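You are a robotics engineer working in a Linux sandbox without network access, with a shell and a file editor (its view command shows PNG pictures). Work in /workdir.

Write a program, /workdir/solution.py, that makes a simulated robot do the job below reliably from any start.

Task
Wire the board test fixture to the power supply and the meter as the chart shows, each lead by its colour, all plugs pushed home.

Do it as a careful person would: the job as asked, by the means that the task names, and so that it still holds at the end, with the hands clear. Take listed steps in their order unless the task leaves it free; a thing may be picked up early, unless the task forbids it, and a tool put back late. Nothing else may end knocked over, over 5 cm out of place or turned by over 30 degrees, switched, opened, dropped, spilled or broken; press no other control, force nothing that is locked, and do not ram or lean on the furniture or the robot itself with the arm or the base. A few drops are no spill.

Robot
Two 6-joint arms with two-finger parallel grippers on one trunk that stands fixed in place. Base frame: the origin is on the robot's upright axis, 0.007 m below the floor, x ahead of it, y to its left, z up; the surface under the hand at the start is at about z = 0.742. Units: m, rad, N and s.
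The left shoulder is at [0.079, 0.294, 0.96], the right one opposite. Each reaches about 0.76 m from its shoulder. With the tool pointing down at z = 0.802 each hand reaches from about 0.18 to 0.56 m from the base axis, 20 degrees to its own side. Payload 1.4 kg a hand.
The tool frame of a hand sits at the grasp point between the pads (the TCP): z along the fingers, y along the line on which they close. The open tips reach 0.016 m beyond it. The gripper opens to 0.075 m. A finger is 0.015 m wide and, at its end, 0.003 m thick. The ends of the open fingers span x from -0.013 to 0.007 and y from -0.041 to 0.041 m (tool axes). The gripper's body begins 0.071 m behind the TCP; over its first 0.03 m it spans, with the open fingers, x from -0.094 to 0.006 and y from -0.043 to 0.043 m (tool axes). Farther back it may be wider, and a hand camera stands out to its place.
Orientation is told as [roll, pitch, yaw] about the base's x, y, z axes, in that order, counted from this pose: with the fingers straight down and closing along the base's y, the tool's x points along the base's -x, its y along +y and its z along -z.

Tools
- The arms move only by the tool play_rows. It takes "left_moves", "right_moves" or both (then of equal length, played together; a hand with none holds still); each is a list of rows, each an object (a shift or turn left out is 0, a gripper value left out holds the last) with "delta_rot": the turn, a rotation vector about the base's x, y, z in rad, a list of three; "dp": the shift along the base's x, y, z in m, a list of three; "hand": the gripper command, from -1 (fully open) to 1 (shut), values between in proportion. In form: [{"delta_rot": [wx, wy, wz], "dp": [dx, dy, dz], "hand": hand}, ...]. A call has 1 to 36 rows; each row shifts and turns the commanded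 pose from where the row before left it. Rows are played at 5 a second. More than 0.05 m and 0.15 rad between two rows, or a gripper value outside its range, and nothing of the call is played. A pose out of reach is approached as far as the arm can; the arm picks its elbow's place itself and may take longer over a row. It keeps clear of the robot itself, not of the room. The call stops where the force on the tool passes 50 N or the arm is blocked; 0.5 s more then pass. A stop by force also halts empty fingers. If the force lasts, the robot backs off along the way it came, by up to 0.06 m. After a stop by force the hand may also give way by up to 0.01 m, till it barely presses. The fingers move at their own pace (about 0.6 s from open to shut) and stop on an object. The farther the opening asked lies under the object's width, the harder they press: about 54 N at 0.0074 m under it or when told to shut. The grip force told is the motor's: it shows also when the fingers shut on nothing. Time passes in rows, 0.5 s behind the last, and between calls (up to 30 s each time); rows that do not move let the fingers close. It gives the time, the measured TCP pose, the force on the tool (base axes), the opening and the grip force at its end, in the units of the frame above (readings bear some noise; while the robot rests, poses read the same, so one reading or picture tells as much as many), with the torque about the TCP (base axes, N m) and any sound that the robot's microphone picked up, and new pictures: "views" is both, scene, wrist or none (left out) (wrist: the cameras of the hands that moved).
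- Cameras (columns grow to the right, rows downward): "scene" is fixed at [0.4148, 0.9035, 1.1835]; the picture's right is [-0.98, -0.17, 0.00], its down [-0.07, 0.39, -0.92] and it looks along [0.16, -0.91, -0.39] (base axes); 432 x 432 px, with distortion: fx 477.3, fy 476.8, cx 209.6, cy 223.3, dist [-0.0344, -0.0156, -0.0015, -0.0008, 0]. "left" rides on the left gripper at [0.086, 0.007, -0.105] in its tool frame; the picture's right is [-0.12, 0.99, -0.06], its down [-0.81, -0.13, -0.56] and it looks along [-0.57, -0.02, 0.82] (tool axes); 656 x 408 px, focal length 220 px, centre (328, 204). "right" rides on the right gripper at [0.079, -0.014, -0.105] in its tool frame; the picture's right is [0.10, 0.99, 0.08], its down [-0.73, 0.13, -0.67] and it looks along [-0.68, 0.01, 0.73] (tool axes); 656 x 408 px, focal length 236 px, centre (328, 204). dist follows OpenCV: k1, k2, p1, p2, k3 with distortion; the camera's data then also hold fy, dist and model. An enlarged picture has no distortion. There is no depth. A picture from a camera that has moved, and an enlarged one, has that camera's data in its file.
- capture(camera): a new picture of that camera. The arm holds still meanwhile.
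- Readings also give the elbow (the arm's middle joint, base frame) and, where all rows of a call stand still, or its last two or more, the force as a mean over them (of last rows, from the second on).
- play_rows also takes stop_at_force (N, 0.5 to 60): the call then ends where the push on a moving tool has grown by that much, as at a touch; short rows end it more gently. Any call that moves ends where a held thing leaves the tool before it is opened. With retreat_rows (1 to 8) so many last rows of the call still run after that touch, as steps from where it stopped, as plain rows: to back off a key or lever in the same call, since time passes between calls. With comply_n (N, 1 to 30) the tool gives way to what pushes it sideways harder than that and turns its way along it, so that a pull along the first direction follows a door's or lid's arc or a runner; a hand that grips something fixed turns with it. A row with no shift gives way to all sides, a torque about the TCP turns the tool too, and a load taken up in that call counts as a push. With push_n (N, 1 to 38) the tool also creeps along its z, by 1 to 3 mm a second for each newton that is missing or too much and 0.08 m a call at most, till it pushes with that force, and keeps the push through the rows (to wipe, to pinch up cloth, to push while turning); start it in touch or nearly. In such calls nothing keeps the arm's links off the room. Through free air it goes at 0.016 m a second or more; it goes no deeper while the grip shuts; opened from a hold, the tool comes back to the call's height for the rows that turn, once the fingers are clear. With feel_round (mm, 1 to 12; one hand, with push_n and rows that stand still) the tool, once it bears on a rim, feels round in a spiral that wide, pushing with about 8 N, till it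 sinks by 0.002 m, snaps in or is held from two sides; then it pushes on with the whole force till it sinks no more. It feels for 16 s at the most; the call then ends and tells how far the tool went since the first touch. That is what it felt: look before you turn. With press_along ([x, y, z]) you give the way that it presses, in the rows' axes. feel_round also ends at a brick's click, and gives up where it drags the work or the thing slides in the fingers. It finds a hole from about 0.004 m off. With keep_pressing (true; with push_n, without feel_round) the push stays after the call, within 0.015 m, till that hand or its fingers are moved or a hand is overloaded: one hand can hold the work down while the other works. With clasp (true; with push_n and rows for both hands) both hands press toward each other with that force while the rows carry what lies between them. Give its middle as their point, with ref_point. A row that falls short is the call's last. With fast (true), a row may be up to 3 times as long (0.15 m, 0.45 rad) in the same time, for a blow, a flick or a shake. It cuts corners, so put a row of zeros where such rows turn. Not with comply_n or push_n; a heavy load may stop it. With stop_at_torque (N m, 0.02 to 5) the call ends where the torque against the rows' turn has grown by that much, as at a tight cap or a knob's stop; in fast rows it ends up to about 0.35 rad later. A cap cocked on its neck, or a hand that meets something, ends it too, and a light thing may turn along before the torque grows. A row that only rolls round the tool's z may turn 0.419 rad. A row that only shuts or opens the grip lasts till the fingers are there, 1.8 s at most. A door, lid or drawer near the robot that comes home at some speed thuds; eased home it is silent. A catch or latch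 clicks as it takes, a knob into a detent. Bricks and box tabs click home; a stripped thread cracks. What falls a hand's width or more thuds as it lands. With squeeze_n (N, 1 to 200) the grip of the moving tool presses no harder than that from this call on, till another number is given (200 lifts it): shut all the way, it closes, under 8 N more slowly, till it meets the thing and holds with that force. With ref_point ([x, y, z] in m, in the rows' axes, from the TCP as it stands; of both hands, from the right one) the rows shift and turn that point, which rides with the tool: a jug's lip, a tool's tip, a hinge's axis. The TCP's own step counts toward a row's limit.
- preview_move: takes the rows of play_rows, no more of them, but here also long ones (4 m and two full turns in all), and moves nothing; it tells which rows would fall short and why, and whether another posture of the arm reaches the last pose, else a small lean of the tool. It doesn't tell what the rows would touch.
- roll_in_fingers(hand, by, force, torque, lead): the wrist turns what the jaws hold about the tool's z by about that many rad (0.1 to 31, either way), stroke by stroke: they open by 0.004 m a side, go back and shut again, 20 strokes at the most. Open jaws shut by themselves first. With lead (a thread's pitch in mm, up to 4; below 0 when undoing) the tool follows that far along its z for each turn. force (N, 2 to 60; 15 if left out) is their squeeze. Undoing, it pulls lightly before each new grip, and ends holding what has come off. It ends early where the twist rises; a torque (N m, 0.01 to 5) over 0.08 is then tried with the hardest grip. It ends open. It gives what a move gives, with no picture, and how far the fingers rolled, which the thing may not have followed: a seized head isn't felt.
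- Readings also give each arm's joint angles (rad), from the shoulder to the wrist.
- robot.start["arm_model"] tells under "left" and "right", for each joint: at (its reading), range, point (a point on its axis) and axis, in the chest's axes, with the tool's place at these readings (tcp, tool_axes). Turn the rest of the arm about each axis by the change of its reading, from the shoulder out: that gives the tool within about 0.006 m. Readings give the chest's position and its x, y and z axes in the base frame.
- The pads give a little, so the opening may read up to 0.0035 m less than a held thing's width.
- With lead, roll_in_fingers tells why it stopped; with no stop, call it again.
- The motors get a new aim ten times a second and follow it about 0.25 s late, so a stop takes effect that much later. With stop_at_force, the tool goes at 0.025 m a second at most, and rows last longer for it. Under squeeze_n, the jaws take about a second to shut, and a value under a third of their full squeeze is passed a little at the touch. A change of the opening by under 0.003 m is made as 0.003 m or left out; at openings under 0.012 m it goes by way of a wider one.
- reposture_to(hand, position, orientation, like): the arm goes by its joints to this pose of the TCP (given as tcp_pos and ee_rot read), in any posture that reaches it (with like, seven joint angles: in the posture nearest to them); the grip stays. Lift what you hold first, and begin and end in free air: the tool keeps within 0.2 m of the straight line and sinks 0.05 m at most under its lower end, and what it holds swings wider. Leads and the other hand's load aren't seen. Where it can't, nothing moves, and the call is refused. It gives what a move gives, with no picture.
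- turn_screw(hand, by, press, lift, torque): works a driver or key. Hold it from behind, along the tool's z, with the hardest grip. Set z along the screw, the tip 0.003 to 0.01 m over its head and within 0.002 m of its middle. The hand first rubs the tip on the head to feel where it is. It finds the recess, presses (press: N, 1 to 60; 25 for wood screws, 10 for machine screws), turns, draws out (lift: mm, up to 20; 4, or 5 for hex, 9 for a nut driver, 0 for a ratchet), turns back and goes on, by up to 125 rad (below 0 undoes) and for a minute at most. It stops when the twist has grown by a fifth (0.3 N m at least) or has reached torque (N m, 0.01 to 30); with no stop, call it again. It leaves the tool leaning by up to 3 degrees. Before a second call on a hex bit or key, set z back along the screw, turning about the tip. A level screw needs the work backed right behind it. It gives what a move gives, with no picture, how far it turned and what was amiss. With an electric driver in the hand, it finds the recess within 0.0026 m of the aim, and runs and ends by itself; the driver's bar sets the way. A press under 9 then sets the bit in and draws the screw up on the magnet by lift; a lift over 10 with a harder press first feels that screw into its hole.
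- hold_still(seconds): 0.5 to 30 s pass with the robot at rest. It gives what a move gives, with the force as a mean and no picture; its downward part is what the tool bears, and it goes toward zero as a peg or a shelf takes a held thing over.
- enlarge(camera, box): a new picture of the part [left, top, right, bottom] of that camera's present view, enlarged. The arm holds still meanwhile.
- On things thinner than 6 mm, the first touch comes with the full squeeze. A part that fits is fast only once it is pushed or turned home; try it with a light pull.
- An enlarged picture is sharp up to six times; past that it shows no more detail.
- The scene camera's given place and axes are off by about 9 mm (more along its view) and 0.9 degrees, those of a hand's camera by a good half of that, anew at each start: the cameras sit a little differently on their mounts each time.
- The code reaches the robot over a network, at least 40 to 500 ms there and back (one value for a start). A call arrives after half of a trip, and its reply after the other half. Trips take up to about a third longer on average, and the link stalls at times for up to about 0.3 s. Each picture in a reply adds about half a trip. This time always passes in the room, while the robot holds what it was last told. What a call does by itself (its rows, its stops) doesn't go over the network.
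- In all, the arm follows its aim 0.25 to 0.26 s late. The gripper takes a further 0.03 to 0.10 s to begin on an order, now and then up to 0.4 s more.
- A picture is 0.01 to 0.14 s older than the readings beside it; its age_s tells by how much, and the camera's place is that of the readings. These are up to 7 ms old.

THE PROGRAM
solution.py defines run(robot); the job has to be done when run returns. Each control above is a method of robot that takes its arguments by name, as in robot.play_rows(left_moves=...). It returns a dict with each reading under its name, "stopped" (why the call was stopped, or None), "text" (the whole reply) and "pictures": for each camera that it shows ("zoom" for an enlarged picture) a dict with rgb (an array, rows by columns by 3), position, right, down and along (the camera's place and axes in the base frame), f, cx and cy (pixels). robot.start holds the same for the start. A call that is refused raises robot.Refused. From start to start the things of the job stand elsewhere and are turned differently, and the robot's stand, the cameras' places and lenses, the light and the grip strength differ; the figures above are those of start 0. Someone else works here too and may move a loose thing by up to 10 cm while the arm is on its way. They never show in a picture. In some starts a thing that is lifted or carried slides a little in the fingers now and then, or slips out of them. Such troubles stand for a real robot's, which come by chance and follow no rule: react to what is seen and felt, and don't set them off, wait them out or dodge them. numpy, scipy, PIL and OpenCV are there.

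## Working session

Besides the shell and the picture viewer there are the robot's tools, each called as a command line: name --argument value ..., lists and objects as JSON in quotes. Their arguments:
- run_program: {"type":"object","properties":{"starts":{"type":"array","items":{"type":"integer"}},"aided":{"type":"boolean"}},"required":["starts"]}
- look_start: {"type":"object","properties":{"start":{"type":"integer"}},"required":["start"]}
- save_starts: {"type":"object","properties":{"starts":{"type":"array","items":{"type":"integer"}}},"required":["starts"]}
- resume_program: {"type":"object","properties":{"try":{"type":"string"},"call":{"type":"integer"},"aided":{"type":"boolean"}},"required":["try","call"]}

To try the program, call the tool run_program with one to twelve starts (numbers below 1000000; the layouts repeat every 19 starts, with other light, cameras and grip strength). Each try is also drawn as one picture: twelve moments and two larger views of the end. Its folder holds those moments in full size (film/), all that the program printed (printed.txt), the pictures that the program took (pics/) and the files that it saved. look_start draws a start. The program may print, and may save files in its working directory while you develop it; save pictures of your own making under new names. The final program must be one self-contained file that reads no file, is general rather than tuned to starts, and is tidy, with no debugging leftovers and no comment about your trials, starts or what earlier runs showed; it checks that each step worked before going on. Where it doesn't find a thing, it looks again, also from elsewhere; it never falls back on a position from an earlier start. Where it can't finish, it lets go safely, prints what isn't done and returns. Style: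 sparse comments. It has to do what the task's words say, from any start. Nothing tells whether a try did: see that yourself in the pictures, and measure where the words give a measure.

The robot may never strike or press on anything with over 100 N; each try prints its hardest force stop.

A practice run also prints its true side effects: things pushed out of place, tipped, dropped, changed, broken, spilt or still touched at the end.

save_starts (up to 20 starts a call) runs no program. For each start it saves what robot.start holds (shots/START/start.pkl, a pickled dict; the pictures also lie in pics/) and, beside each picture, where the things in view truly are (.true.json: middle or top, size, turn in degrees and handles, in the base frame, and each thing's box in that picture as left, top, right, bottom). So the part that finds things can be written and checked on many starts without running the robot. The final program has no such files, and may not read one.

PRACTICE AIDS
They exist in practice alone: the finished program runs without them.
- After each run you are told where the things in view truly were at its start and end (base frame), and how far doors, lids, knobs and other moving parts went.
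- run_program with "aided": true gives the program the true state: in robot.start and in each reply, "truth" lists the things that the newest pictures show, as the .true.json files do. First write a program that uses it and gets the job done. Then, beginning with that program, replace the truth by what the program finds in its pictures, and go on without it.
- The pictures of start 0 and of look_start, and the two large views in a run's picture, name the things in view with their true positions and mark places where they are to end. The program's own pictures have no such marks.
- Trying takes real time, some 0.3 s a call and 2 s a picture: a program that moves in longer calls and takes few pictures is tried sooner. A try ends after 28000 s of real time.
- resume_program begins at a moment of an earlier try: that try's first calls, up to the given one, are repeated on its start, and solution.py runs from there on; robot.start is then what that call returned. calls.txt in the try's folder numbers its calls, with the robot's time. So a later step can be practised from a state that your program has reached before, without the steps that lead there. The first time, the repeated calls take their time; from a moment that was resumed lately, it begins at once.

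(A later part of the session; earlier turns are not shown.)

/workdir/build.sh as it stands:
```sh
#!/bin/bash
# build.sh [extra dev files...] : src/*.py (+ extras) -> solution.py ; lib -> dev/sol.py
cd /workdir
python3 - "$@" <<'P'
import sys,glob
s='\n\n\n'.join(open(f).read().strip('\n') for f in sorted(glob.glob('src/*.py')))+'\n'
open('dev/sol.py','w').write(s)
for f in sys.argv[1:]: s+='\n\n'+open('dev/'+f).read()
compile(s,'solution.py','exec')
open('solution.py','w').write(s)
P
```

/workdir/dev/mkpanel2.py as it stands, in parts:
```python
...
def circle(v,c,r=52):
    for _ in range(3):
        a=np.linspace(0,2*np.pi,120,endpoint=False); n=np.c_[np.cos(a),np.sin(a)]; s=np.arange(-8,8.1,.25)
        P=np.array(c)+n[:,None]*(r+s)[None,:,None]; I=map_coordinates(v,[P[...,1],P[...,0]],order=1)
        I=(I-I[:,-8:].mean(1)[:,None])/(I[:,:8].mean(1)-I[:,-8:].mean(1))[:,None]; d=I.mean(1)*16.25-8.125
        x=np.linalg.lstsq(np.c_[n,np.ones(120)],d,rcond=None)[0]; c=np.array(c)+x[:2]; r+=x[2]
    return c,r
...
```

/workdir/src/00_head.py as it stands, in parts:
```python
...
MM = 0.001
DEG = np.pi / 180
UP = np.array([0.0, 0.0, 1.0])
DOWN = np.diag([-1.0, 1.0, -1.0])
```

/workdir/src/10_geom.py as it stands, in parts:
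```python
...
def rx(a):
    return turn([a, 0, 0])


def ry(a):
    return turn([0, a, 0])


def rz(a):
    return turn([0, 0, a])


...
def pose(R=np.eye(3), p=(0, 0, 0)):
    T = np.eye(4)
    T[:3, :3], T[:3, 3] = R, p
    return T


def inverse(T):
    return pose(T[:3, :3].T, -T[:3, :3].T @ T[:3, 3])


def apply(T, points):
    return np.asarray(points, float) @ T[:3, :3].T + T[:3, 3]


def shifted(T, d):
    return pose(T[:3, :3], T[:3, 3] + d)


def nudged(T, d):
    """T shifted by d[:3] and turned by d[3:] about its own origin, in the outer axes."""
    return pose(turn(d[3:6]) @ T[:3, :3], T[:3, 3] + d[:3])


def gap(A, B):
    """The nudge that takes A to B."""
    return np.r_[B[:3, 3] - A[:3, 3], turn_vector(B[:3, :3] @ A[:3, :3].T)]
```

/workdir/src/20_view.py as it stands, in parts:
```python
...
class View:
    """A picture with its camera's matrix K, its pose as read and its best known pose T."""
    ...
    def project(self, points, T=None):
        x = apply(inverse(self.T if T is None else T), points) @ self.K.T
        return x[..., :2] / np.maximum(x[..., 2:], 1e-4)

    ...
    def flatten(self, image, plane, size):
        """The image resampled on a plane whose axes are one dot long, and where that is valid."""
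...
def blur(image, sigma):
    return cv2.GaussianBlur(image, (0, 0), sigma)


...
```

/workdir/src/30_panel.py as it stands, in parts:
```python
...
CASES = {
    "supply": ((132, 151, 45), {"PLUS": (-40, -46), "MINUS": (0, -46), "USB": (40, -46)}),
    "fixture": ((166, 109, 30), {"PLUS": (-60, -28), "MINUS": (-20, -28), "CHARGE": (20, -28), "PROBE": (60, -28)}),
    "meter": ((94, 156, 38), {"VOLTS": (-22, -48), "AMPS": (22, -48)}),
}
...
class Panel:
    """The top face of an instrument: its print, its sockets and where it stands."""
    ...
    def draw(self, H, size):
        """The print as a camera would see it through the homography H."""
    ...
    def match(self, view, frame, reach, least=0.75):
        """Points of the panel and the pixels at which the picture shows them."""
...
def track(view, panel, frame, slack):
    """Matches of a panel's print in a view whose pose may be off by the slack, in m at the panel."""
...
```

```bash
cd /workdir/src && sed -i 's/(132, 151, 45)/(132, 151, 49.1)/; s/(94, 156, 38)/(94, 156, 41.4)/' 30_panel.py && cat > 40_arm.py <<'E'
# ---------------------------------------------------------------- arms

UPPER_ARM, FOREARM, WRIST, ELBOW_BEND = 0.264, 0.25227, 0.074, 0.2403
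WRIST_TO_TCP = np.array([0.044, 0.0, 0.1663])
# What may be wrong with the readings: joint zeros, sag under gravity, camera mount, shoulder mount.
ERROR_MEAN = np.r_[[0] * 6, 0.8, 0, 12, 14, [0] * 6, [0] * 6] * 1e-3
ERROR_SPREAD = np.r_[15, 15, 15, 35, 35, 35, 1, 2, 4, 4, 4, 4, 4, 6, 6, 6, 12, 12, 10, 15, 15, 8] * 1e-3


def turns(axis, angles):
    """Rotation matrices about one base axis."""
    c, s = np.cos(angles), np.sin(angles)
    R = np.zeros(np.shape(angles) + (3, 3))
    i, j = (axis + 1) % 3, (axis + 2) % 3
    R[..., axis, axis], R[..., i, i], R[..., j, j], R[..., i, j], R[..., j, i] = 1, c, c, -s, s
    return R


class Arm:
    """One arm's kinematics: as its motors tell it, and as calibrated by its camera."""

    def __init__(self, side, start):
        self.side = side
        self.sign = 1 if side == "right" else -1
        model = start["arm_model"][side]
        self.limits = np.delete(model["range"], 2, axis=0)
        self.shoulder = np.r_[model["point"][0][:2], round(start["chest position"][2], 3)]
        self.errors = ERROR_MEAN.copy()
        self.update(start)
        self.aim = self.read
        self.lens = View(start["pictures"][side])
        self.mount = inverse(self.read) @ self.lens.read

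    def update(self, reply):
        R = Rotation.from_euler("xyz", reply[self.side + "_ee_rot"]).as_matrix() @ DOWN
        self.read = pose(R, reply[self.side + "_tcp_pos"])
        self.q = self.joints(self.read)
        self.opening = reply[self.side + "_gripper_width"]
        self.force = np.array(reply.get(self.side + "_mean force", reply[self.side + "_wrist_force"]))

    def chain(self, q):
        """Shoulder, elbow, wrist joint and wrist centre, and the tool's pose, for any array of postures."""
        q = np.moveaxis(np.asarray(q, float), -1, 0)
        pitches = np.stack([q[1], q[1] + q[2] - ELBOW_BEND, q[1] + q[2] + q[3]], axis=-1)
        out = turns(2, self.sign * q[0])
        links = np.sin(pitches)[..., None] * out[..., None, :, 0] + np.cos(pitches)[..., None] * UP
        links = np.concatenate([0.02 * out[..., None, :, 0], links * [[UPPER_ARM], [FOREARM], [WRIST]]], axis=-2)
        points = self.shoulder + np.cumsum(links, axis=-2)
        T = np.zeros(q.shape[1:] + (4, 4))
        T[..., :3, :3] = (out @ turns(1, pitches[..., 2]) @ turns(0, self.sign * (q[4] - np.pi / 2))
                          @ turns(2, self.sign * q[5]))
        T[..., :3, 3] = points[..., 3, :] + T[..., :3, :3] @ WRIST_TO_TCP
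        T[..., 3, 3] = 1
        return points, T

    def joints(self, T):
        """The posture for any array of poses as read; NaN where out of reach."""
        w = T[..., :3, 3] - T[..., :3, :3] @ WRIST_TO_TCP - self.shoulder
        swing = np.arctan2(w[..., 1], w[..., 0])
        M = turns(2, -swing) @ T[..., :3, :3]
        pitch = np.arctan2(M[..., 0, 2], M[..., 2, 2]) % (2 * np.pi)
        r = np.hypot(w[..., 0], w[..., 1]) - 0.02 - WRIST * np.sin(pitch)
        z = w[..., 2] - WRIST * np.cos(pitch)
        k = (r * r + z * z - UPPER_ARM ** 2 - FOREARM ** 2) / (2 * UPPER_ARM * FOREARM)
        bend = np.arccos(np.where(abs(k) < 1, k, np.nan))
        lift = np.arctan2(r, z) - np.arctan2(FOREARM * np.sin(bend), UPPER_ARM + FOREARM * k)
        return np.stack([self.sign * swing, lift, bend + ELBOW_BEND, pitch - lift - bend - ELBOW_BEND,
                         np.pi / 2 - self.sign * np.arcsin(np.clip(M[..., 1, 2], -1, 1)),
                         self.sign * np.arctan2(M[..., 1, 0], M[..., 1, 1])], axis=-1)

    def ease(self, q):
        """How far postures are from a joint's limit or a stretched elbow, in rad."""
        room = np.minimum(q - self.limits[:, 0], self.limits[:, 1] - q).min(axis=-1)
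        return np.nan_to_num(np.minimum(room, q[..., 2] - ELBOW_BEND - 0.3), nan=-1)

    def true_tool(self, q, errors=None):
        e = self.errors if errors is None else errors
        q = np.asarray(q, float)
        pitch, side = q[..., 1] + q[..., 2] + q[..., 3], q[..., 4] - np.pi / 2
        wrist = (0.94 + 0.62 * np.cos(side)) * np.sin(pitch)
        elbow = wrist + 5.4 * np.sin(q[..., 1] + q[..., 2] - ELBOW_BEND)
        loads = np.stack([elbow + 8.8 * np.sin(q[..., 1]), elbow, wrist, 0.62 * np.sin(side) * np.cos(pitch)], axis=-1)
        q = q + e[:6]
        q[..., 1:5] += e[6:10] * loads
        middle = np.array([0.3, 0.0, 0.8])
        return nudged(pose(p=middle), e[16:22]) @ pose(p=-middle) @ self.chain(q)[1]

    def true_mount(self, errors=None):
        return nudged(self.mount, (self.errors if errors is None else errors)[10:16])

    def true_camera(self, q, errors=None):
        return self.true_tool(q, errors) @ self.true_mount(errors)

    def solve(self, T):
        """The postures that truly put the tool at these poses."""
        read = T
        for _ in range(4):
            read = read @ np.linalg.inv(self.true_tool(np.nan_to_num(self.joints(read)))) @ T
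        q = self.joints(read)
        miss = abs(self.true_tool(np.nan_to_num(q)) - T).max(axis=(-1, -2))
        return np.where(miss[..., None] < 0.002, q, np.nan)

    @property
    def tool(self):
        return self.true_tool(self.q)
E
cat > 50_bench.py <<'E'
# ---------------------------------------------------------------- the bench

class Bench:
    """The table's height, the instruments on it, and the sightings that also calibrate the arms."""

    def __init__(self, arms):
        self.arms = arms
        self.z, self.scale = 0.735, 1.015
        self.panels = {name: Panel(name) for name in CASES}
        self.sightings = []

    def frame(self, name):
        return self.panels[name].frame(self)

    def placed(self):
        return [panel for panel in self.panels.values() if panel.place is not None]

    def search(self, view, panel):
        """Where a view shows a panel, whichever way it is turned; None if it does not."""
        dot = 1.5 * MM
        z = self.z + panel.size[2] * self.scale
        reach = 2.0 * (view.T[2, 3] - z)
        plane = pose(np.eye(3) * dot, np.r_[view.T[:2, 3] - reach, z])
        flat, valid = view.flatten(np.log(view.grey + 20), plane, (int(2 * reach / dot),) * 2)
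        x, y, w, h = cv2.boundingRect(np.uint8(valid))
        if min(w, h) < 150:
            return None
        flat = (blur(flat, 1.0) - blur(flat, 5))[y:y + h, x:x + w]
        flat = flat / np.sqrt(blur(flat ** 2, 8) + 0.01) * valid[y:y + h, x:x + w]
        guesses = []
        for yaw in np.arange(-200, 20, 5) * DEG:
            H = rz(yaw) * self.scale / dot
            H[:, 2] = 70, 70, 1
            model = panel.draw(H, (141, 141))
            scores = cv2.filter2D(flat, -1, blur(model, 1.0) - blur(model, 5), borderType=cv2.BORDER_CONSTANT)
            for _ in range(2):
                _, score, _, at = cv2.minMaxLoc(scores)
                guesses.append((score, np.r_[apply(plane, [at[0] + x, at[1] + y, 0])[:2], yaw]))
                cv2.circle(scores, at, 15, 0, -1)
        guesses = [place for _, place in sorted(guesses, key=lambda guess: -guess[0])[:4]]
        counts = [len(track(view, panel, panel.frame(self, place), 0.012)[0]) for place in guesses]
        return guesses[np.argmax(counts)] if max(counts) >= 0.65 * len(panel.patches) else None

    def sight(self, view, slack):
        """The print of every placed panel that the view shows, as name: (points, pixels)."""
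        seen = {panel.name: track(view, panel, panel.frame(self), slack) for panel in self.placed()}
        return {name: match for name, match in seen.items() if len(match[0]) >= 5}

    def points_of(self, seen, frames):
        return np.vstack([apply(frames[name], points) for name, (points, _) in seen.items()])

    def whitener(self, view, points):
        """Weights for a view's pixel errors that allow for the play in the arm's joints."""
        at = view.project(points)
        play = [nudged(view.T, d) for d in np.diag(np.repeat([0.4 * MM, 0.0015], 3))]
        play += [view.T @ inverse(view.arm.true_camera(view.q)) @ view.arm.true_camera(view.q + d)
                 for d in np.diag([0.003, 0, 0, 0.002, 0.002, 0.003])]
        J = np.array([(view.project(points, T) - at).ravel() for T in play])
        return np.linalg.inv(np.linalg.cholesky(J.T @ J + np.eye(at.size) * 0.15 ** 2 * view.f / 240))

    def adjust(self):
        """Fit the arms' errors, the table's height, the scale and the instruments' places to all sightings."""
        panels = self.placed()
        sightings = [(view, seen) for view, seen in self.sightings if seen]
        frames = {panel.name: panel.frame(self) for panel in panels}
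        weights = [self.whitener(view, self.points_of(seen, frames)) for view, seen in sightings]
        pixels = [np.vstack([uv for _, uv in seen.values()]) for _, seen in sightings]
        postures = np.array([view.q for view, _ in sightings])
        places = np.ravel([panel.place for panel in panels])
        mean = np.r_[ERROR_MEAN, ERROR_MEAN, 0.735, 1.015, places]
        spread = np.r_[ERROR_SPREAD, ERROR_SPREAD, 0.015, 0.03, [0.05, 0.05, 0.2] * len(panels)]

        def misfits(z):
            x = mean + z * spread
            self.z, self.scale = x[44:46]
            for i, arm in enumerate(self.arms):
                arm.errors = x[22 * i:22 * i + 22]
            for i, panel in enumerate(panels):
                panel.place = x[46 + 3 * i:49 + 3 * i]
                frames[panel.name] = panel.frame(self)
            cameras = {arm: arm.true_camera(postures) for arm in self.arms}
            return [weights[i] @ (view.project(self.points_of(seen, frames), cameras[view.arm][i]) - pixels[i]).ravel()
                    for i, (view, seen) in enumerate(sightings)]

        def errors(z):
            return np.concatenate([e / (1 + np.mean(e ** 2) / 3) ** 0.3 for e in misfits(z)] + [z])

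        now = np.r_[self.arms[0].errors, self.arms[1].errors, self.z, self.scale, places]
        left = misfits(least_squares(errors, (now - mean) / spread, max_nfev=12, ftol=1e-4).x)
        for view, _ in self.sightings:
            view.T = view.arm.true_camera(view.q)
        return np.array([np.sqrt(np.mean(e ** 2)) for e in left])
E
cat > 60_rig.py <<'E'
# ---------------------------------------------------------------- the robot

class Rig:
    """Moves and pictures, with the commanded poses kept track of."""

    def __init__(self, robot):
        self.robot = robot
        self.arms = [Arm(side, robot.start) for side in ("left", "right")]
        self.bench = Bench(self.arms)
        self.reply = robot.start

    def other(self, arm):
        return self.arms[arm is self.arms[0]]

    def note(self, reply):
        self.reply = reply
        for arm in self.arms:
            arm.update(reply)

    def play(self, paths, grips=None, **options):
        """Run the arms through lists of postures. False if the robot stopped or fell short."""
        count = max(len(path) for path in paths.values())
        for first in range(0, count, 36):
            moves = {}
            for arm, path in paths.items():
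                rows = moves[arm.side + "_moves"] = []
                for i in range(first, min(first + 36, count)):
                    T = arm.chain(path[min(i, len(path) - 1)])[1]
                    step = gap(arm.aim, T).round(7)
                    rows.append({"dp": step[:3].tolist(), "delta_rot": step[3:].tolist()})
                    arm.aim = T
                if grips and arm in grips:
                    rows[0]["hand"] = float(np.clip(1 - 2 * grips[arm] / 0.075, -1, 1))
            self.note(self.robot.play_rows(**moves, **options))
            if self.reply["stopped"] or "short" in self.reply["text"]:
                print("cut short:", self.reply["stopped"], [l for l in self.reply["text"].split("\n") if "short" in l])
                for arm in paths:
                    arm.aim = arm.read
                return False
        return True

    def steps(self, arm, postures, pace=1.0):
        """Rows through the postures from the commanded one, eased in and out."""
        knots = np.array([arm.joints(arm.aim)] + list(postures))
        fine = np.vstack([np.linspace(a, b, 12, endpoint=False) for a, b in zip(knots, knots[1:])] + [knots[-1:]])
        T = arm.chain(fine)[1]
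        shift = np.linalg.norm(np.diff(T[:, :3, 3], axis=0), axis=1)
        twist = np.linalg.norm(np.diff(T[:, :3, :3], axis=0), axis=(1, 2)) / np.sqrt(2)
        swing = abs(np.diff(fine, axis=0)).max(axis=1)
        way = np.r_[0, np.cumsum(np.max([shift / 0.042, twist / 0.135, swing / 0.2], axis=0) / pace + 1e-9)]
        count = int(np.ceil(way[-1])) + (way[-1] > 0.5)
        speeds = np.ones(count)
        speeds[[0, -1]] = 0.5
        marks = np.cumsum(speeds) / speeds.sum() * way[-1]
        return list(np.array([np.interp(marks, way, joint) for joint in fine.T]).T)

    def look(self, arm, at=None, zoom=1.0):
        """A picture from an arm's camera, enlarged about a point if one is given."""
        if at is None:
            picture = self.robot.capture(camera=arm.side)["pictures"][arm.side]
        else:
            half = arm.lens.size / zoom / 2
            middle = np.clip(arm.lens.project(at, arm.true_camera(arm.q)), half, arm.lens.size - half)
            box = [int(round(edge)) for edge in np.r_[middle - half, middle + half]]
            picture = self.robot.enlarge(camera=arm.side, box=box)["pictures"]["zoom"]
        view = View(picture)
        view.arm, view.opening = arm, arm.opening
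        view.q = arm.joints(view.read @ inverse(arm.mount))
        view.T = arm.true_camera(view.q)
        return view
E
cd ../dev; cat > dbg.py <<'E'
import pickle, time
np.set_printoptions(precision=4, suppress=True, linewidth=200)
class Spy:
    def __init__(s, robot):
        s.r = robot; s.start = robot.start; s.Refused = robot.Refused; s.n = 0; s.truth = robot.start.get('truth')
    def __getattr__(s, name):
        def f(**k):
            s.n += 1; r = getattr(s.r, name)(**k)
            if r.get('truth'): s.truth = r['truth']
            x = [l for l in r['text'].split('\n') if not l.startswith(('t:', 'left_', 'right_', 'chest', 'head', 'taken', 'left joints', 'right joints')) and 'times; it has' not in l]
            if x: print('   #', s.n, x)
            return r
        return f
def thing(T, name, i=0): return [t for t in T if name in t['name']][i]
def tool_at(p, yaw=0, tilt=0, lean=0): return pose(rz(yaw * DEG) @ ry(-tilt * DEG) @ rx(lean * DEG) @ DOWN, p)
def go(rig, arm, *Ts, pace=1.0, grip=None, **k):
    qs = [arm.solve(T) for T in Ts]
    assert min(arm.ease(q) for q in qs) > 0.0, (qs, [T[:3, 3] for T in Ts])
    return rig.play({arm: rig.steps(arm, qs, pace)}, None if grip is None else {arm: grip}, **k)
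def grip(rig, arm, w, n=2, **k): return rig.play({arm: [arm.joints(arm.aim)] * n}, {arm: w}, **k)
def quick_survey(rig):
    b = rig.bench; t0 = time.time()
    for a in rig.arms: go(rig, a, tool_at([0.3, -a.sign * 0.14, 0.95], a.sign * 15))
    for a in rig.arms:
        v = rig.look(a)
        for p in b.panels.values():
            if p.place is None: p.place = b.search(v, p)
        b.sightings.append((v, {}))
    b.sightings = [(v, b.sight(v, 0.04)) for v, _ in b.sightings]
    print([p.place for p in b.panels.values()], b.adjust(), time.time() - t0)
    c = b.panels['fixture'].place
    rng = np.random.default_rng(1)
    for a in rig.arms:
        o = rig.other(a); go(rig, o, tool_at([0.27, -o.sign * 0.36, 0.96])); k = 0
        while k < 9:
            T = tool_at([c[0] + rng.uniform(-.06, .06), c[1] + a.sign * rng.uniform(-.18, .05), rng.uniform(.85, .93)], a.sign * rng.uniform(-40, 90), rng.uniform(-10, 45), rng.uniform(-25, 25))
            q = a.solve(T)
            if a.ease(q) < 0.05 or a.chain(q)[0][3, 0] < 0.22: continue
            k += 1; go(rig, a, T); v = rig.look(a); b.sightings.append((v, b.sight(v, 0.025)))
            if k in (3, 9): e = b.adjust()
    print(e.round(1), b.z, b.scale, [p.place for p in b.panels.values()], time.time() - t0)
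    for a in rig.arms: print((a.errors * 1000).round(1))
    go(rig, a, tool_at([0.27, -a.sign * 0.36, 0.96]))
def save_rig(rig, name):
    r = rig.robot; rig.robot = None
    st = dict(arms=[{k: v for k, v in a.__dict__.items() if k != 'lens'} for a in rig.arms], lens=[a.lens.__dict__ for a in rig.arms], z=rig.bench.z, scale=rig.bench.scale, places={n: p.place for n, p in rig.bench.panels.items()})
    pickle.dump(st, open(name, 'wb')); rig.robot = r
E
cat > e2.py <<'E'
def run(robot):
    spy=Spy(robot); rig=Rig(spy); quick_survey(rig); save_rig(rig,'rig.pkl'); print('call',spy.n)
    L,R=rig.arms; rng=np.random.default_rng(0)
    H=np.array([5.5,14,11,8,5.5,8])*1e-3
    T0=tool_at([0.33,-0.08,0.86],20,25)
    def err(a,q): return (a.read[:3,3]-a.chain(q)[1][:3,3])*1000
    for mode in('none','d1','d2','d3','kick'):
        E=[];Q=[]
        for i in range(6):
            q=R.solve(shifted(T0,rng.uniform(-.004,.004,3)))
            path=rig.steps(R,[q])
            if mode=='d1': path+=[q+H*a*(-1)**k for k,a in enumerate(np.linspace(2.5,0.6,12))]+[q]
            if mode=='d2': path+=[q+H*a*(-1)**k for k,a in enumerate(np.linspace(1.6,0.6,8)) for _ in range(2)]+[q]
            if mode=='d3': path+=[q+H*a*(-1)**k for k,a in enumerate(np.linspace(2.0,0.8,7))]+[q]
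            rig.play({R:path})
            if mode=='kick':
                for j in range(2):
                    e=q-R.q; rig.play({R:[q-bias+H*np.sign(e)*(abs(e)>0.0015)]*3+[q-bias]})
            E.append(err(R,q)); Q.append(R.q-q)
        if mode=='d2': bias=np.mean(Q,0)
        print(mode,np.mean(E,0).round(2),np.std(E,0).round(2),(np.mean(Q,0)*1000).round(1),(np.std(Q,0)*1000).round(1))
    log=[]
    grip(rig,R,0.011)
    for yaw in(0,-50,40):
        go(rig,R,tool_at([0.33,-0.08,0.88],yaw,0))
        go(rig,L,tool_at([0.33,0.08,0.99],-90,75))
        for z,at in((1.6,[0.33,-0.08,0.95]),(6,R.tool[:3,3])):
            v=rig.look(L,at,z); log.append((v.rgb,v.K,v.T,R.tool,R.true_mount()))
    for a in(L,R):
        for w in(0.075,0.0):
            grip(rig,a,w); v=rig.look(a,apply(a.tool,[0,0,.01]),3); log.append((v.rgb,v.K,v.T,a.true_tool(v.q),a.opening))
    pickle.dump(log,open('log.pkl','wb'))
E
../build.sh dbg.py e2.py
```

```text
(no output)
```

run_program --starts '[12]' --aided true

```text
start 12: the program crashed; ended at 69 s after 50 calls; force stops 0; side effects: none; picture: runs/006_start12/film.png
truly, at the start (base frame, m): red test lead middle [0.369, 0.31, 0.728]; red plug middle [0.213, 0.272, 0.73], turned 85.0 degrees; red plug middle [0.273, 0.374, 0.73], turned 80.0 degrees; black test lead middle [0.624, 0.352, 0.728]; black plug middle [0.501, 0.275, 0.73], turned 99.0 degrees; black plug middle [0.494, 0.367, 0.73], turned 112.0 degrees; white test lead middle [0.494, -0.277, 0.727]; white plug middle [0.395, -0.374, 0.729], turned 127.0 degrees; white plug middle [0.364, -0.292, 0.729], turned 107.0 degrees; yellow test lead middle [0.616, -0.459, 0.728]; yellow plug middle [0.473, -0.454, 0.73], turned 91.0 degrees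; yellow plug middle [0.513, -0.404, 0.73], turned 100.0 degrees; bench power supply middle [0.418, 0.197, 0.753], turned -89.0 degrees; bench meter middle [0.386, -0.163, 0.749], turned -87.0 degrees; board test fixture middle [0.4, -0.001, 0.744], turned -89.0 degrees; wiring chart middle [0.688, -0.026, 0.848], turned -105.0 degrees
truly, at the end (base frame, m): red test lead middle [0.369, 0.31, 0.728]; red plug middle [0.213, 0.272, 0.73], turned 85.0 degrees; red plug middle [0.273, 0.374, 0.73], turned 80.0 degrees; black test lead middle [0.624, 0.352, 0.728]; black plug middle [0.501, 0.275, 0.73], turned 99.0 degrees; black plug middle [0.494, 0.367, 0.73], turned 112.0 degrees; white test lead middle [0.494, -0.277, 0.727]; white plug middle [0.395, -0.374, 0.729], turned 127.0 degrees; yellow test lead middle [0.616, -0.459, 0.728]; yellow plug middle [0.473, -0.454, 0.73], turned 91.0 degrees; yellow plug middle [0.513, -0.404, 0.73], turned 100.0 degrees; bench meter middle [0.386, -0.163, 0.749], turned -87.0 degrees; board test fixture middle [0.4, -0.001, 0.744], turned -89.0 degrees; bench power supply middle [0.418, 0.197, 0.753], turned -89.0 degrees; wiring chart middle [0.688, -0.026, 0.848], turned -105.0 degrees
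[array([ 0.4297,  0.1875, -1.5708]), array([ 0.3985, -0.0027, -1.5708]), array([ 0.3766, -0.1581, -1.6581])] [0.7135 0.5001] 6.169752597808838
[0.7 0.6 0.7 0.8 0.8 0.8 0.6 1.  0.7 0.7 0.6 0.6 0.6 0.3 0.2 0.3 0.7 0.5 0.2] 0.7268921397810348 1.0410402000504346 [array([ 0.4062,  0.1937, -1.5579]), array([ 0.3862, -0.0045, -1.5544]), array([ 0.3712, -0.1663, -1.5226])] 50.58210110664368
[ -5.8   2.   -0.4  68.4 -39.7  32.2   0.5  -0.   10.8  14.4  -0.4  -4.2   1.6   0.3  -3.4   0.3   6.3   2.2   2.7 -13.5 -14.7   0.6]
[  0.    3.9  -3.   33.6  20.1  36.2   0.7  -0.4   9.8  14.1  -0.2  -0.9   3.5   4.   -2.1   1.3  -6.3  -2.2   1.   -4.4 -11.8  -0.6]
call 43
none [-0.46 -0.7  -0.79] [2.38 0.99 3.39] [-3.9  1.8 -0.2  2.8 -7.8 -3.1] [ 4.  10.1  6.1  7.1  2.7  5.2]
Traceback (most recent call last):
  File "solution.py", line 724, in run
    rig.play({R:path})
    ~~~~~~~~^^^^^^^^^^
  File "solution.py", line 622, in play
    self.note(self.robot.play_rows(**moves, **options))
              ~~~~~~~~~~~~~~~~~~~~^^^^^^^^^^^^^^^^^^^^
  File "solution.py", line 668, in f
    s.n += 1; r = getattr(s.r, name)(**k)
                  ~~~~~~~~~~~~~~~~~~^^^^^
Refused: row 3 steps farther than a row can; nothing moved
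```

```bash
cd /workdir/dev; sed -i 's/q+H\*a\*/q+H*[1,1,-1,1,-1,1]*a*/' e2.py; sed -i 's/^ERROR_MEAN = .*/ERROR_MEAN = np.r_[0, 0, 5, 25, 0, 0, 0.8, 0, 12, 14, [0] * 6, 10, 0, 0, 0, -15, 0] * 1e-3/' ../src/40_arm.py; ../build.sh dbg.py e2.py
```

```text
(no output)
```

run_program --starts '[12]' --aided true

```text
start 12: the program ran to its end; ended at 170 s after 106 calls; force stops 0; side effects: none; picture: runs/007_start12/film.png
truly, at the start (base frame, m): red test lead middle [0.369, 0.31, 0.728]; red plug middle [0.213, 0.272, 0.73], turned 85.0 degrees; red plug middle [0.273, 0.374, 0.73], turned 80.0 degrees; black test lead middle [0.624, 0.352, 0.728]; black plug middle [0.501, 0.275, 0.73], turned 99.0 degrees; black plug middle [0.494, 0.367, 0.73], turned 112.0 degrees; white test lead middle [0.494, -0.277, 0.727]; white plug middle [0.395, -0.374, 0.729], turned 127.0 degrees; white plug middle [0.364, -0.292, 0.729], turned 107.0 degrees; yellow test lead middle [0.616, -0.459, 0.728]; yellow plug middle [0.473, -0.454, 0.73], turned 91.0 degrees; yellow plug middle [0.513, -0.404, 0.73], turned 100.0 degrees; bench power supply middle [0.418, 0.197, 0.753], turned -89.0 degrees; bench meter middle [0.386, -0.163, 0.749], turned -87.0 degrees; board test fixture middle [0.4, -0.001, 0.744], turned -89.0 degrees; wiring chart middle [0.688, -0.026, 0.848], turned -105.0 degrees
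truly, at the end (base frame, m): red test lead middle [0.369, 0.31, 0.728]; red plug middle [0.213, 0.272, 0.73], turned 85.0 degrees; red plug middle [0.273, 0.374, 0.73], turned 80.0 degrees; black test lead middle [0.624, 0.352, 0.728]; black plug middle [0.501, 0.275, 0.73], turned 99.0 degrees; black plug middle [0.494, 0.367, 0.73], turned 112.0 degrees; white test lead middle [0.494, -0.277, 0.727]; white plug middle [0.395, -0.374, 0.729], turned 127.0 degrees; yellow test lead middle [0.616, -0.459, 0.728]; yellow plug middle [0.473, -0.454, 0.73], turned 91.0 degrees; yellow plug middle [0.513, -0.404, 0.73], turned 100.0 degrees; bench meter middle [0.386, -0.163, 0.749], turned -87.0 degrees; board test fixture middle [0.4, -0.001, 0.744], turned -89.0 degrees; bench power supply middle [0.418, 0.197, 0.753], turned -89.0 degrees; wiring chart middle [0.688, -0.026, 0.848], turned -105.0 degrees
[array([ 0.429 ,  0.1933, -1.5708]), array([ 0.3977,  0.0045, -1.5708]), array([ 0.3744, -0.1463, -1.5708])] [0.7246 0.5723] 6.756818056106567
[0.7 0.6 0.9 0.8 0.9 0.8 0.8 1.  0.7 0.7 0.8 0.5 0.5 0.5 0.2 0.3 0.7 0.4 0.3] 0.7269636781699695 1.0427465690395485 [array([ 0.4162,  0.1948, -1.5564]), array([ 0.3966, -0.0038, -1.5526]), array([ 0.3817, -0.1659, -1.521 ])] 49.72008991241455
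[ -7.   -0.8   1.4  66.8 -39.2  32.5   0.7   0.3  10.4  14.   -0.2  -4.3   1.4   0.5  -3.1   0.3  16.7   2.3   3.3 -13.9 -14.5   0.8]
[-0.4  7.1 -5.4 37.1 18.9 34.1  0.4 -1.3 10.5 14.3  0.5 -0.5  3.4  6.5 -3.5  1.1  3.2 -2.2  0.2 -4.  -8.2 -0.8]
call 43
none [-0.26 -0.09 -0.8 ] [2.17 1.26 3.04] [-2.6  4.5 -3.7  4.8 -6.3 -0.5] [3.8 9.7 5.8 6.3 3.1 5.9]
d1 [-0.49 -0.   -0.85] [0.42 0.48 0.27] [ 0.4  3.2 -1.3  2.2 -1.2 -0.1] [1.2 2.1 3.2 1.9 1.4 1.1]
d2 [-0.74 -0.09 -1.12] [0.67 0.55 0.74] [ 1.   2.6  0.9  0.3 -0.4  0.4] [0.6 1.6 1.6 1.8 0.8 1.8]
d3 [-0.67 -0.1  -1.38] [0.49 0.41 0.4 ] [ 0.2  4.7 -1.3  2.6 -1.   3. ] [1.  1.4 2.2 0.8 1.3 0.7]
kick [ 0.08 -0.26 -0.15] [0.84 0.49 0.76] [-1.6  0.2  0.2  0.1 -1.8  0.5] [1.5 2.3 3.1 3.5 1.9 1.5]
```

```bash
cd /workdir/dev; cat > t5.py <<'E'
from sol import *
import pickle
L=pickle.load(open('../runs/007_start12/log.pkl','rb')); ims=[]
for i,(rgb,K,T,tool,x) in enumerate(L):
    im=(255*(rgb[:,:,::-1]/255.)**.7).astype(np.uint8).copy()
    def pr(P): y=apply(inverse(T)@tool,P)@K.T; return np.int32(np.round(y[...,:2]/y[...,2:]))
    w=0.0055 if i<6 else x/2
    for s in(-1,1):
        cv2.polylines(im,[pr([[-.094,s*w,-.071],[-.013,s*w,.005],[-.003,s*w,.016],[.003,s*w,.016],[.007,s*w,0],[.006,s*w,-.071]])],False,(0,255,255) if s>0 else (255,255,0),1)
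        cv2.circle(im,tuple(pr([0,s*w,0])),2,(0,0,255),-1)
    if i<6: cv2.circle(im,tuple(pr(x[:3,3])),3,(0,0,255),-1)
    ims.append(im[::-1,::-1])
ims=[ims[i] for i in (0,2,4,1,3,5,6,8,9)]
cv2.imwrite('../v/a.png',np.vstack([np.hstack(ims[i:i+3]) for i in(0,3,6)]))
E
python3 t5.py
```

```text
(no output)
```

View /workdir/v/a.png

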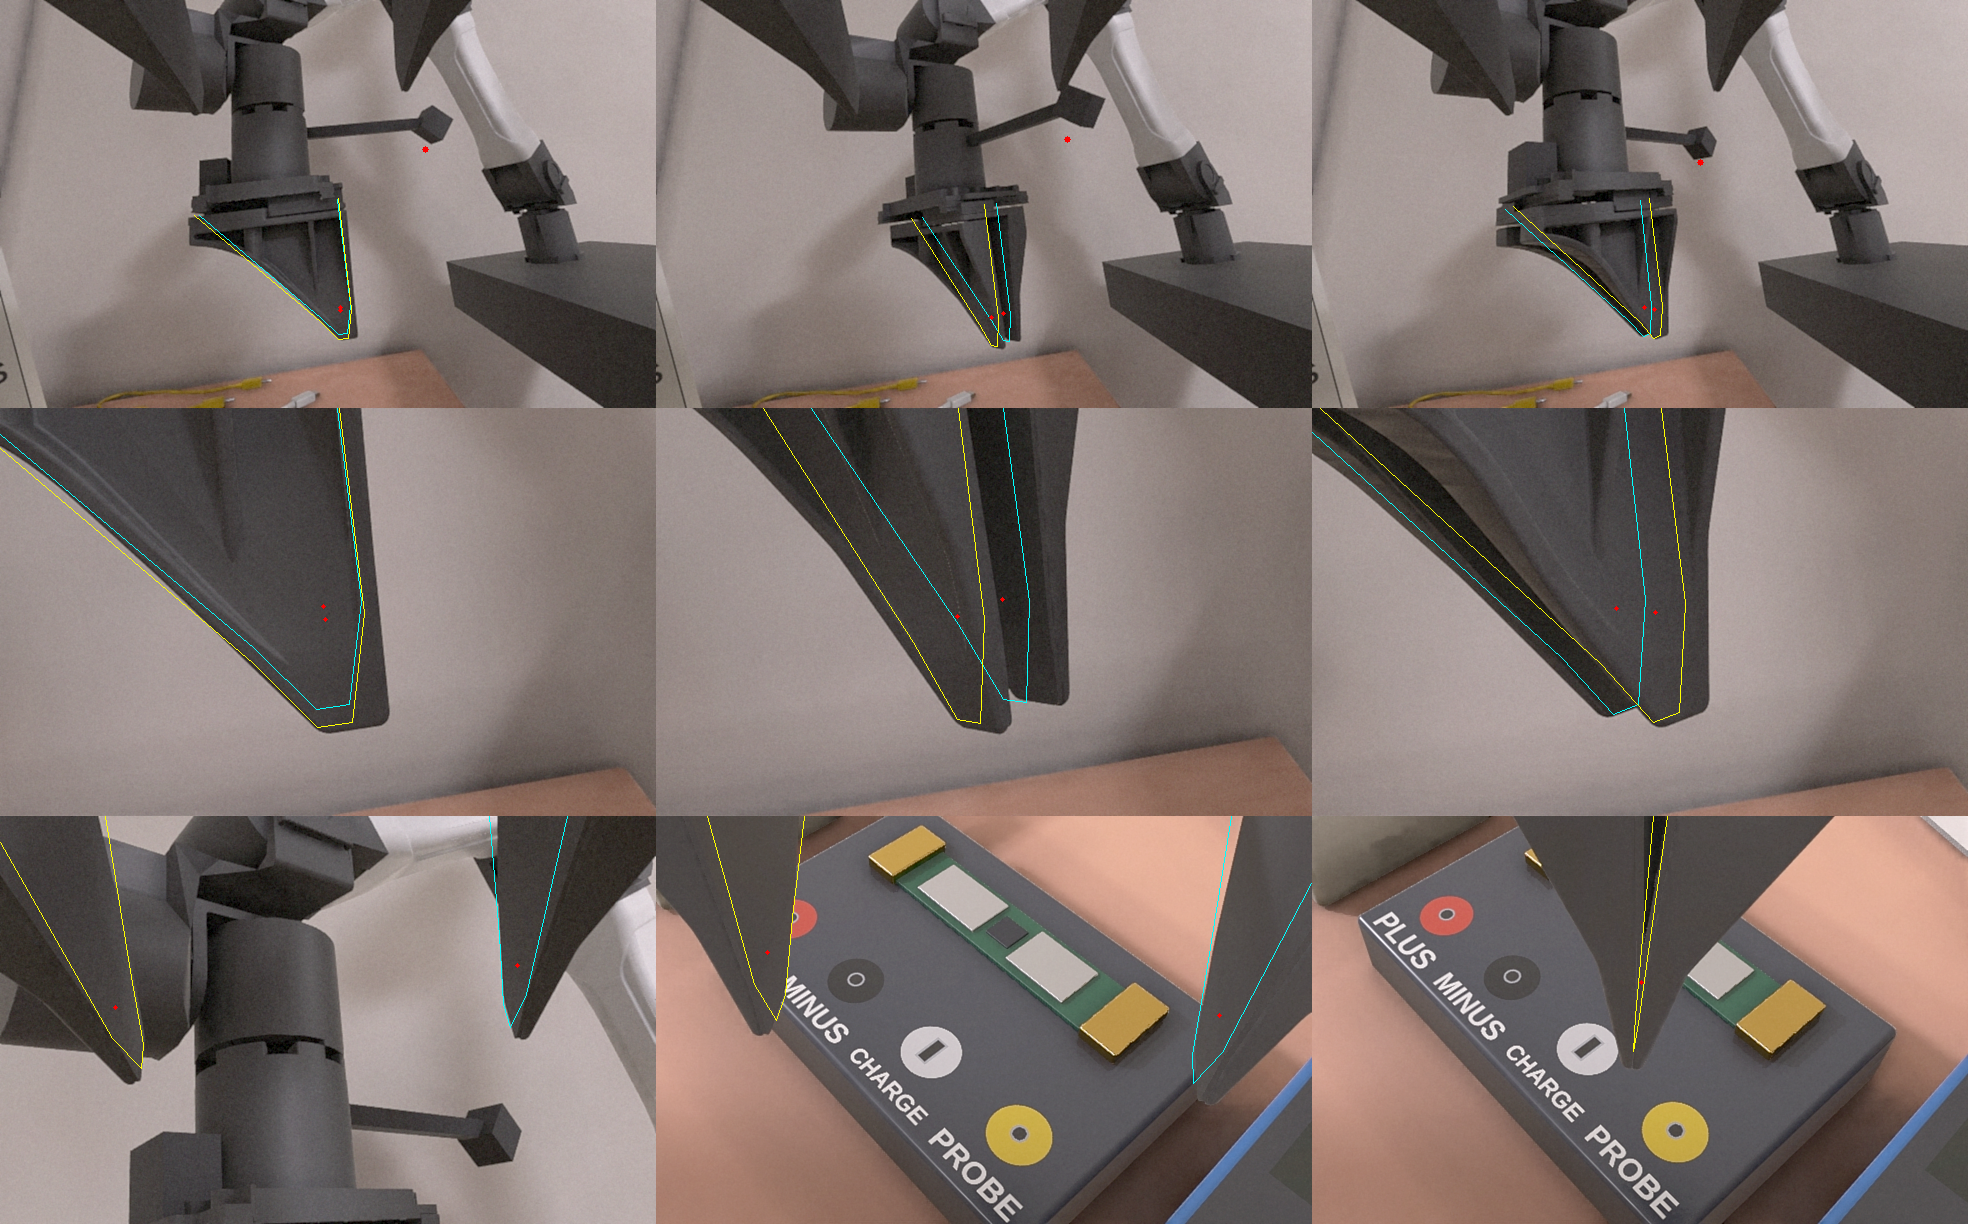

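```bash
cd /workdir/dev; python3 - <<'E'
s=open('dbg.py').read()
s=s[:s.index('def save_rig')]
s='from sol import *\n'+s+'''def save_rig(rig, extra=None):
    r = rig.robot; rig.robot = None; sg = rig.bench.sightings; rig.bench.sightings = []; P = rig.bench.panels
    rig.bench.panels = {n: p.place for n, p in P.items()}
    pickle.dump((rig, extra), open(f'rig{r.n}.pkl', 'wb')); rig.robot = r; rig.bench.sightings = sg; rig.bench.panels = P; print('saved at', r.n)
def load_rig(robot, run, n):
    rig, extra = pickle.load(open(f'/workdir/runs/{run}/rig{n}.pkl', 'rb'))
    if robot: rig.robot = Spy(robot); rig.robot.n = n
    for k, place in rig.bench.panels.items(): rig.bench.panels[k] = Panel(k); rig.bench.panels[k].place = place
    return rig, extra
def truth_map(rig, T):
    A = np.array([thing(T, n)['centre'][:2] for n in CASES]); B = np.array([rig.bench.panels[n].place[:2] for n in CASES])
    a = (A - A.mean(0)) @ [1, 1j]; b = (B - B.mean(0)) @ [1, 1j]; R = rz(np.angle((b * a.conj()).sum()))
    return pose(R, np.r_[B.mean(0), rig.bench.z] - R @ np.r_[A.mean(0), thing(T, 'fixture')['foot_top_z'][0]])
SH = np.array([5.5, 14, -11, 8, -5.5, 8]) * 1e-3
def fine(rig, a, T, pace=1.0, **k):
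    q = a.solve(T); assert a.ease(q) > 0.03, q
    q = q - getattr(a, 'bias', 0)
    rig.play({a: rig.steps(a, [q], pace) + [q + SH * s * (-1) ** i for i, s in enumerate(np.linspace(2.0, 0.8, 7))] + [q]}, **k)
    a.bias = 0.6 * getattr(a, 'bias', a.q - q) + 0.4 * (a.q - q)
def plug_truth(rig, a, name):
    rig.robot.capture(camera=a.side)
    t = min([t for t in rig.robot.truth if name in t['name']], key=lambda t: np.linalg.norm(apply(rig.W, t['centre']) - a.tool[:3, 3]))
    print('  n', rig.robot.n, 'plug', t['centre'], 'in tool', (apply(inverse(a.tool) @ rig.W, t['centre']) * 1000).round(1), 'yaw', t['yaw'], 'tilt', t['tilt'], 'tool tilt', round(np.arccos(-a.tool[2, 2]) / DEG, 1), 'w', a.opening, 'F', a.force, rig.reply[a.side + '_grip_force'])
    return t
'''
open('dbg.py','w').write(s)
E
cat > ../exp.sh <<'E'
#!/bin/bash
cd /workdir; ./build.sh; (echo "import sys; sys.path.insert(0,'/workdir/dev'); sys.dont_write_bytecode=True"; echo "from dbg import *"; cat dev/$1) > solution.py
E
chmod +x ../exp.sh
cat > e3.py <<'E'
G=pose(p=[-0.001,0,-0.010])
def run(robot):
    spy=Spy(robot); rig=Rig(spy); T0=spy.truth; quick_survey(rig); rig.W=truth_map(rig,T0); print(rig.W); save_rig(rig,T0)
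    L,R=rig.arms; z=rig.bench.z
    t=thing(T0,'yellow plug',0); c=apply(rig.W,t['centre']); yaw=t['yaw']-90; d=rz(yaw*DEG)@[-1,0,0]
    g=c-d*0.006; g[2]=z+0.008
    go(rig,R,tool_at(g+[0,0,.06],yaw,0)@G,grip=0.03); rig.look(R,c,4)
    go(rig,R,tool_at(g+[0,0,.03],yaw,-30)@G); fine(rig,R,tool_at(g+[0,0,.01],yaw,-30)@G); rig.look(R,c,4)
    for h in(0.004,0.002,0,-0.002,-0.004,-0.006):
        go(rig,R,tool_at(g+[0,0,h],yaw,-30)@G); print(h,(apply(R.tool,[[-.003,0,.016],[-.094,0,-.055]])[:,2]-z)*1000,R.force)
    grip(rig,R,0,3); plug_truth(rig,R,'yellow plug')
    go(rig,R,tool_at(g+[0,0,.04],yaw,-30)@G); plug_truth(rig,R,'yellow plug'); rig.look(R,apply(R.tool,[.01,0,.01]),4); save_rig(rig,T0)
    p=np.array([0.36,-0.43,z+0.05])
    go(rig,R,tool_at(p,0,48)@G); plug_truth(rig,R,'yellow plug')
    for h in np.arange(0.008,0.03,0.003):
        go(rig,R,tool_at(p-[0,0,h],0,48)@G); print(h,(apply(R.tool,[0.001,0,.01])[2]-z)*1000,R.force)
        if R.force[2]>4: break
    plug_truth(rig,R,'yellow plug'); save_rig(rig,T0)
    grip(rig,R,0,4,squeeze_n=6); plug_truth(rig,R,'yellow plug')
    for k in range(1,7):
        go(rig,R,tool_at(p-[0.007*k,0,h+0.001*k],0,48)@G); plug_truth(rig,R,'yellow plug')
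    grip(rig,R,0,4,squeeze_n=200)
    go(rig,R,tool_at(p+[0,0,.05],0,25)@G); plug_truth(rig,R,'yellow plug'); rig.look(R,apply(R.tool,[.01,0,.02]),4); save_rig(rig,T0)
E
../exp.sh e3.py
```

```text
(no output)
```

run_program --starts '[10]' --aided true

```text
start 10: the program ran to its end; ended at 96 s after 88 calls; force stops 0; side effects: tr yellow lead a is still touched; picture: runs/008_start10/film.png
truly, at the start (base frame, m): red test lead middle [0.335, 0.491, 0.726]; red plug middle [0.215, 0.41, 0.731], turned 125.0 degrees; black test lead middle [0.442, 0.354, 0.728]; black plug middle [0.354, 0.314, 0.731], turned 79.0 degrees; black plug middle [0.284, 0.366, 0.731], turned 97.0 degrees; white test lead middle [0.431, -0.331, 0.728]; white plug middle [0.304, -0.31, 0.73], turned 77.0 degrees; white plug middle [0.315, -0.269, 0.729], turned 70.0 degrees; yellow test lead middle [0.424, -0.383, 0.729]; yellow plug middle [0.292, -0.4, 0.731], turned 87.0 degrees; yellow plug middle [0.294, -0.356, 0.731], turned 87.0 degrees; bench power supply middle [0.316, 0.198, 0.753], turned -91.0 degrees; bench meter middle [0.291, -0.16, 0.749], turned -86.0 degrees; board test fixture middle [0.333, 0.011, 0.744], turned -95.0 degrees; wiring chart middle [0.644, -0.043, 0.855], turned -88.0 degrees
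truly, at the end (base frame, m): red test lead middle [0.335, 0.491, 0.726]; red plug middle [0.215, 0.41, 0.731], turned 125.0 degrees; red plug middle [0.212, 0.493, 0.731], turned 129.0 degrees; black test lead middle [0.442, 0.354, 0.728]; black plug middle [0.354, 0.314, 0.731], turned 79.0 degrees; black plug middle [0.284, 0.366, 0.731], turned 97.0 degrees; white test lead middle [0.431, -0.331, 0.728]; white plug middle [0.304, -0.31, 0.73], turned 77.0 degrees; white plug middle [0.315, -0.269, 0.729], turned 70.0 degrees; yellow test lead middle [0.43, -0.389, 0.744]; yellow plug middle [0.317, -0.432, 0.744], turned 90.0 degrees; yellow plug middle [0.294, -0.356, 0.731], turned 87.0 degrees; bench power supply middle [0.316, 0.198, 0.753], turned -91.0 degrees; bench meter middle [0.291, -0.16, 0.749], turned -86.0 degrees; board test fixture middle [0.333, 0.011, 0.744], turned -95.0 degrees
 1.      0.0016]
 [ 0.      0.      0.      1.    ]]
saved at 43
0.004 [ 7.622  23.3644] [-2.3  0.6  1.3]
0.002 [ 5.9957 21.3008] [-1.3  1.6 -0.3]
0 [ 4.3953 19.6986] [-2.9  0.1  1.7]
-0.002 [ 2.5954 17.8977] [-1.8  1.1  1.2]
-0.004 [ 2.4954 17.7976] [-1.6  0.   2.4]
-0.006 [ 2.586  17.5304] [ 0.9 -0.6  2.7]
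  n 56 plug [0.292, -0.399, 0.731] in tool [ 3.8  1.4 16.1] yaw 87.0 tilt 90 tool tilt 30.5 w 0.0099 F [-0.06  0.47  2.02] 57.3
  n 58 plug [0.295, -0.4, 0.762] in tool [ 3.6  1.4 16.8] yaw 87.0 tilt 89 tool tilt 29.7 w 0.0099 F [ 2.9 -1.2 -2.1] 56.9
saved at 59
  n 61 plug [0.345, -0.429, 0.769] in tool [5.6 1.6 7.6] yaw 89.0 tilt 48 tool tilt 46.7 w 0.0102 F [ 1.3 -0.9 -1.7] 57.7
0.008 43.51565191445261 [ 0.7 -0.3  2. ]
0.011 39.39357827345946 [ 0.8 -0.5  1.9]
0.013999999999999999 36.685655423503995 [0.4 0.6 1.3]
0.016999999999999998 33.14566334231151 [0.3 0.  1. ]
0.019999999999999997 31.363059683664595 [ 1.1 -0.8 -0.7]
0.022999999999999996 27.84950099711736 [-0.1 -0.1  2.2]
0.025999999999999995 24.488601834597112 [1.  0.5 1.3]
0.028999999999999995 21.20387150489311 [-1.   0.2  2.3]
  n 70 plug [0.348, -0.431, 0.745] in tool [4.8 0.6 7.6] yaw 89.0 tilt 47 tool tilt 47.4 w 0.0099 F [-1.   0.2  2.3] 57.0
saved at 70
  n 72 plug [0.348, -0.43, 0.745] in tool [4.3 2.  7.6] yaw 89.0 tilt 47 tool tilt 47.4 w 0.0106 F [0.08 0.16 1.67] 10.2
  n 74 plug [0.341, -0.43, 0.744] in tool [4.2 1.3 7. ] yaw 89.0 tilt 47 tool tilt 47.3 w 0.0106 F [ 1.1 -0.6  1.1] 9.4
  n 76 plug [0.336, -0.43, 0.743] in tool [4.2 0.8 7.7] yaw 89.0 tilt 47 tool tilt 47.7 w 0.0106 F [1.2 0.3 1.4] 9.4
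  n 78 plug [0.331, -0.43, 0.743] in tool [4.6 1.6 7.8] yaw 89.0 tilt 47 tool tilt 48.1 w 0.0106 F [ 0.8 -0.3  1.4] 9.1
  n 80 plug [0.326, -0.431, 0.743] in tool [4.4 1.2 7.9] yaw 90.0 tilt 46 tool tilt 48.6 w 0.0106 F [ 1.6 -1.   0.9] 9.3
  n 82 plug [0.321, -0.432, 0.744] in tool [3.6 1.2 7.6] yaw 90.0 tilt 46 tool tilt 48.9 w 0.0106 F [0.6 0.2 0.5] 9.4
  n 84 plug [0.316, -0.432, 0.744] in tool [3.5 1.5 7.6] yaw 90.0 tilt 46 tool tilt 49.2 w 0.0106 F [ 1.4 -0.4  1.3] 9.8
   # 86 ['the right forearm leant on something, up to 24 N', 'stops so far: 1', 'stopped in row 3 (right hand): the arm was blocked; the commanded pose is now the measured one']
cut short: stopped in row 3 (right hand): the arm was blocked; the commanded pose is now the measured one []
  n 87 plug [0.317, -0.432, 0.744] in tool [3.8 1.1 7.4] yaw 90.0 tilt 47 tool tilt 47.7 w 0.0099 F [ 1.5 -0.4 -0.1] 57.0
saved at 88
```

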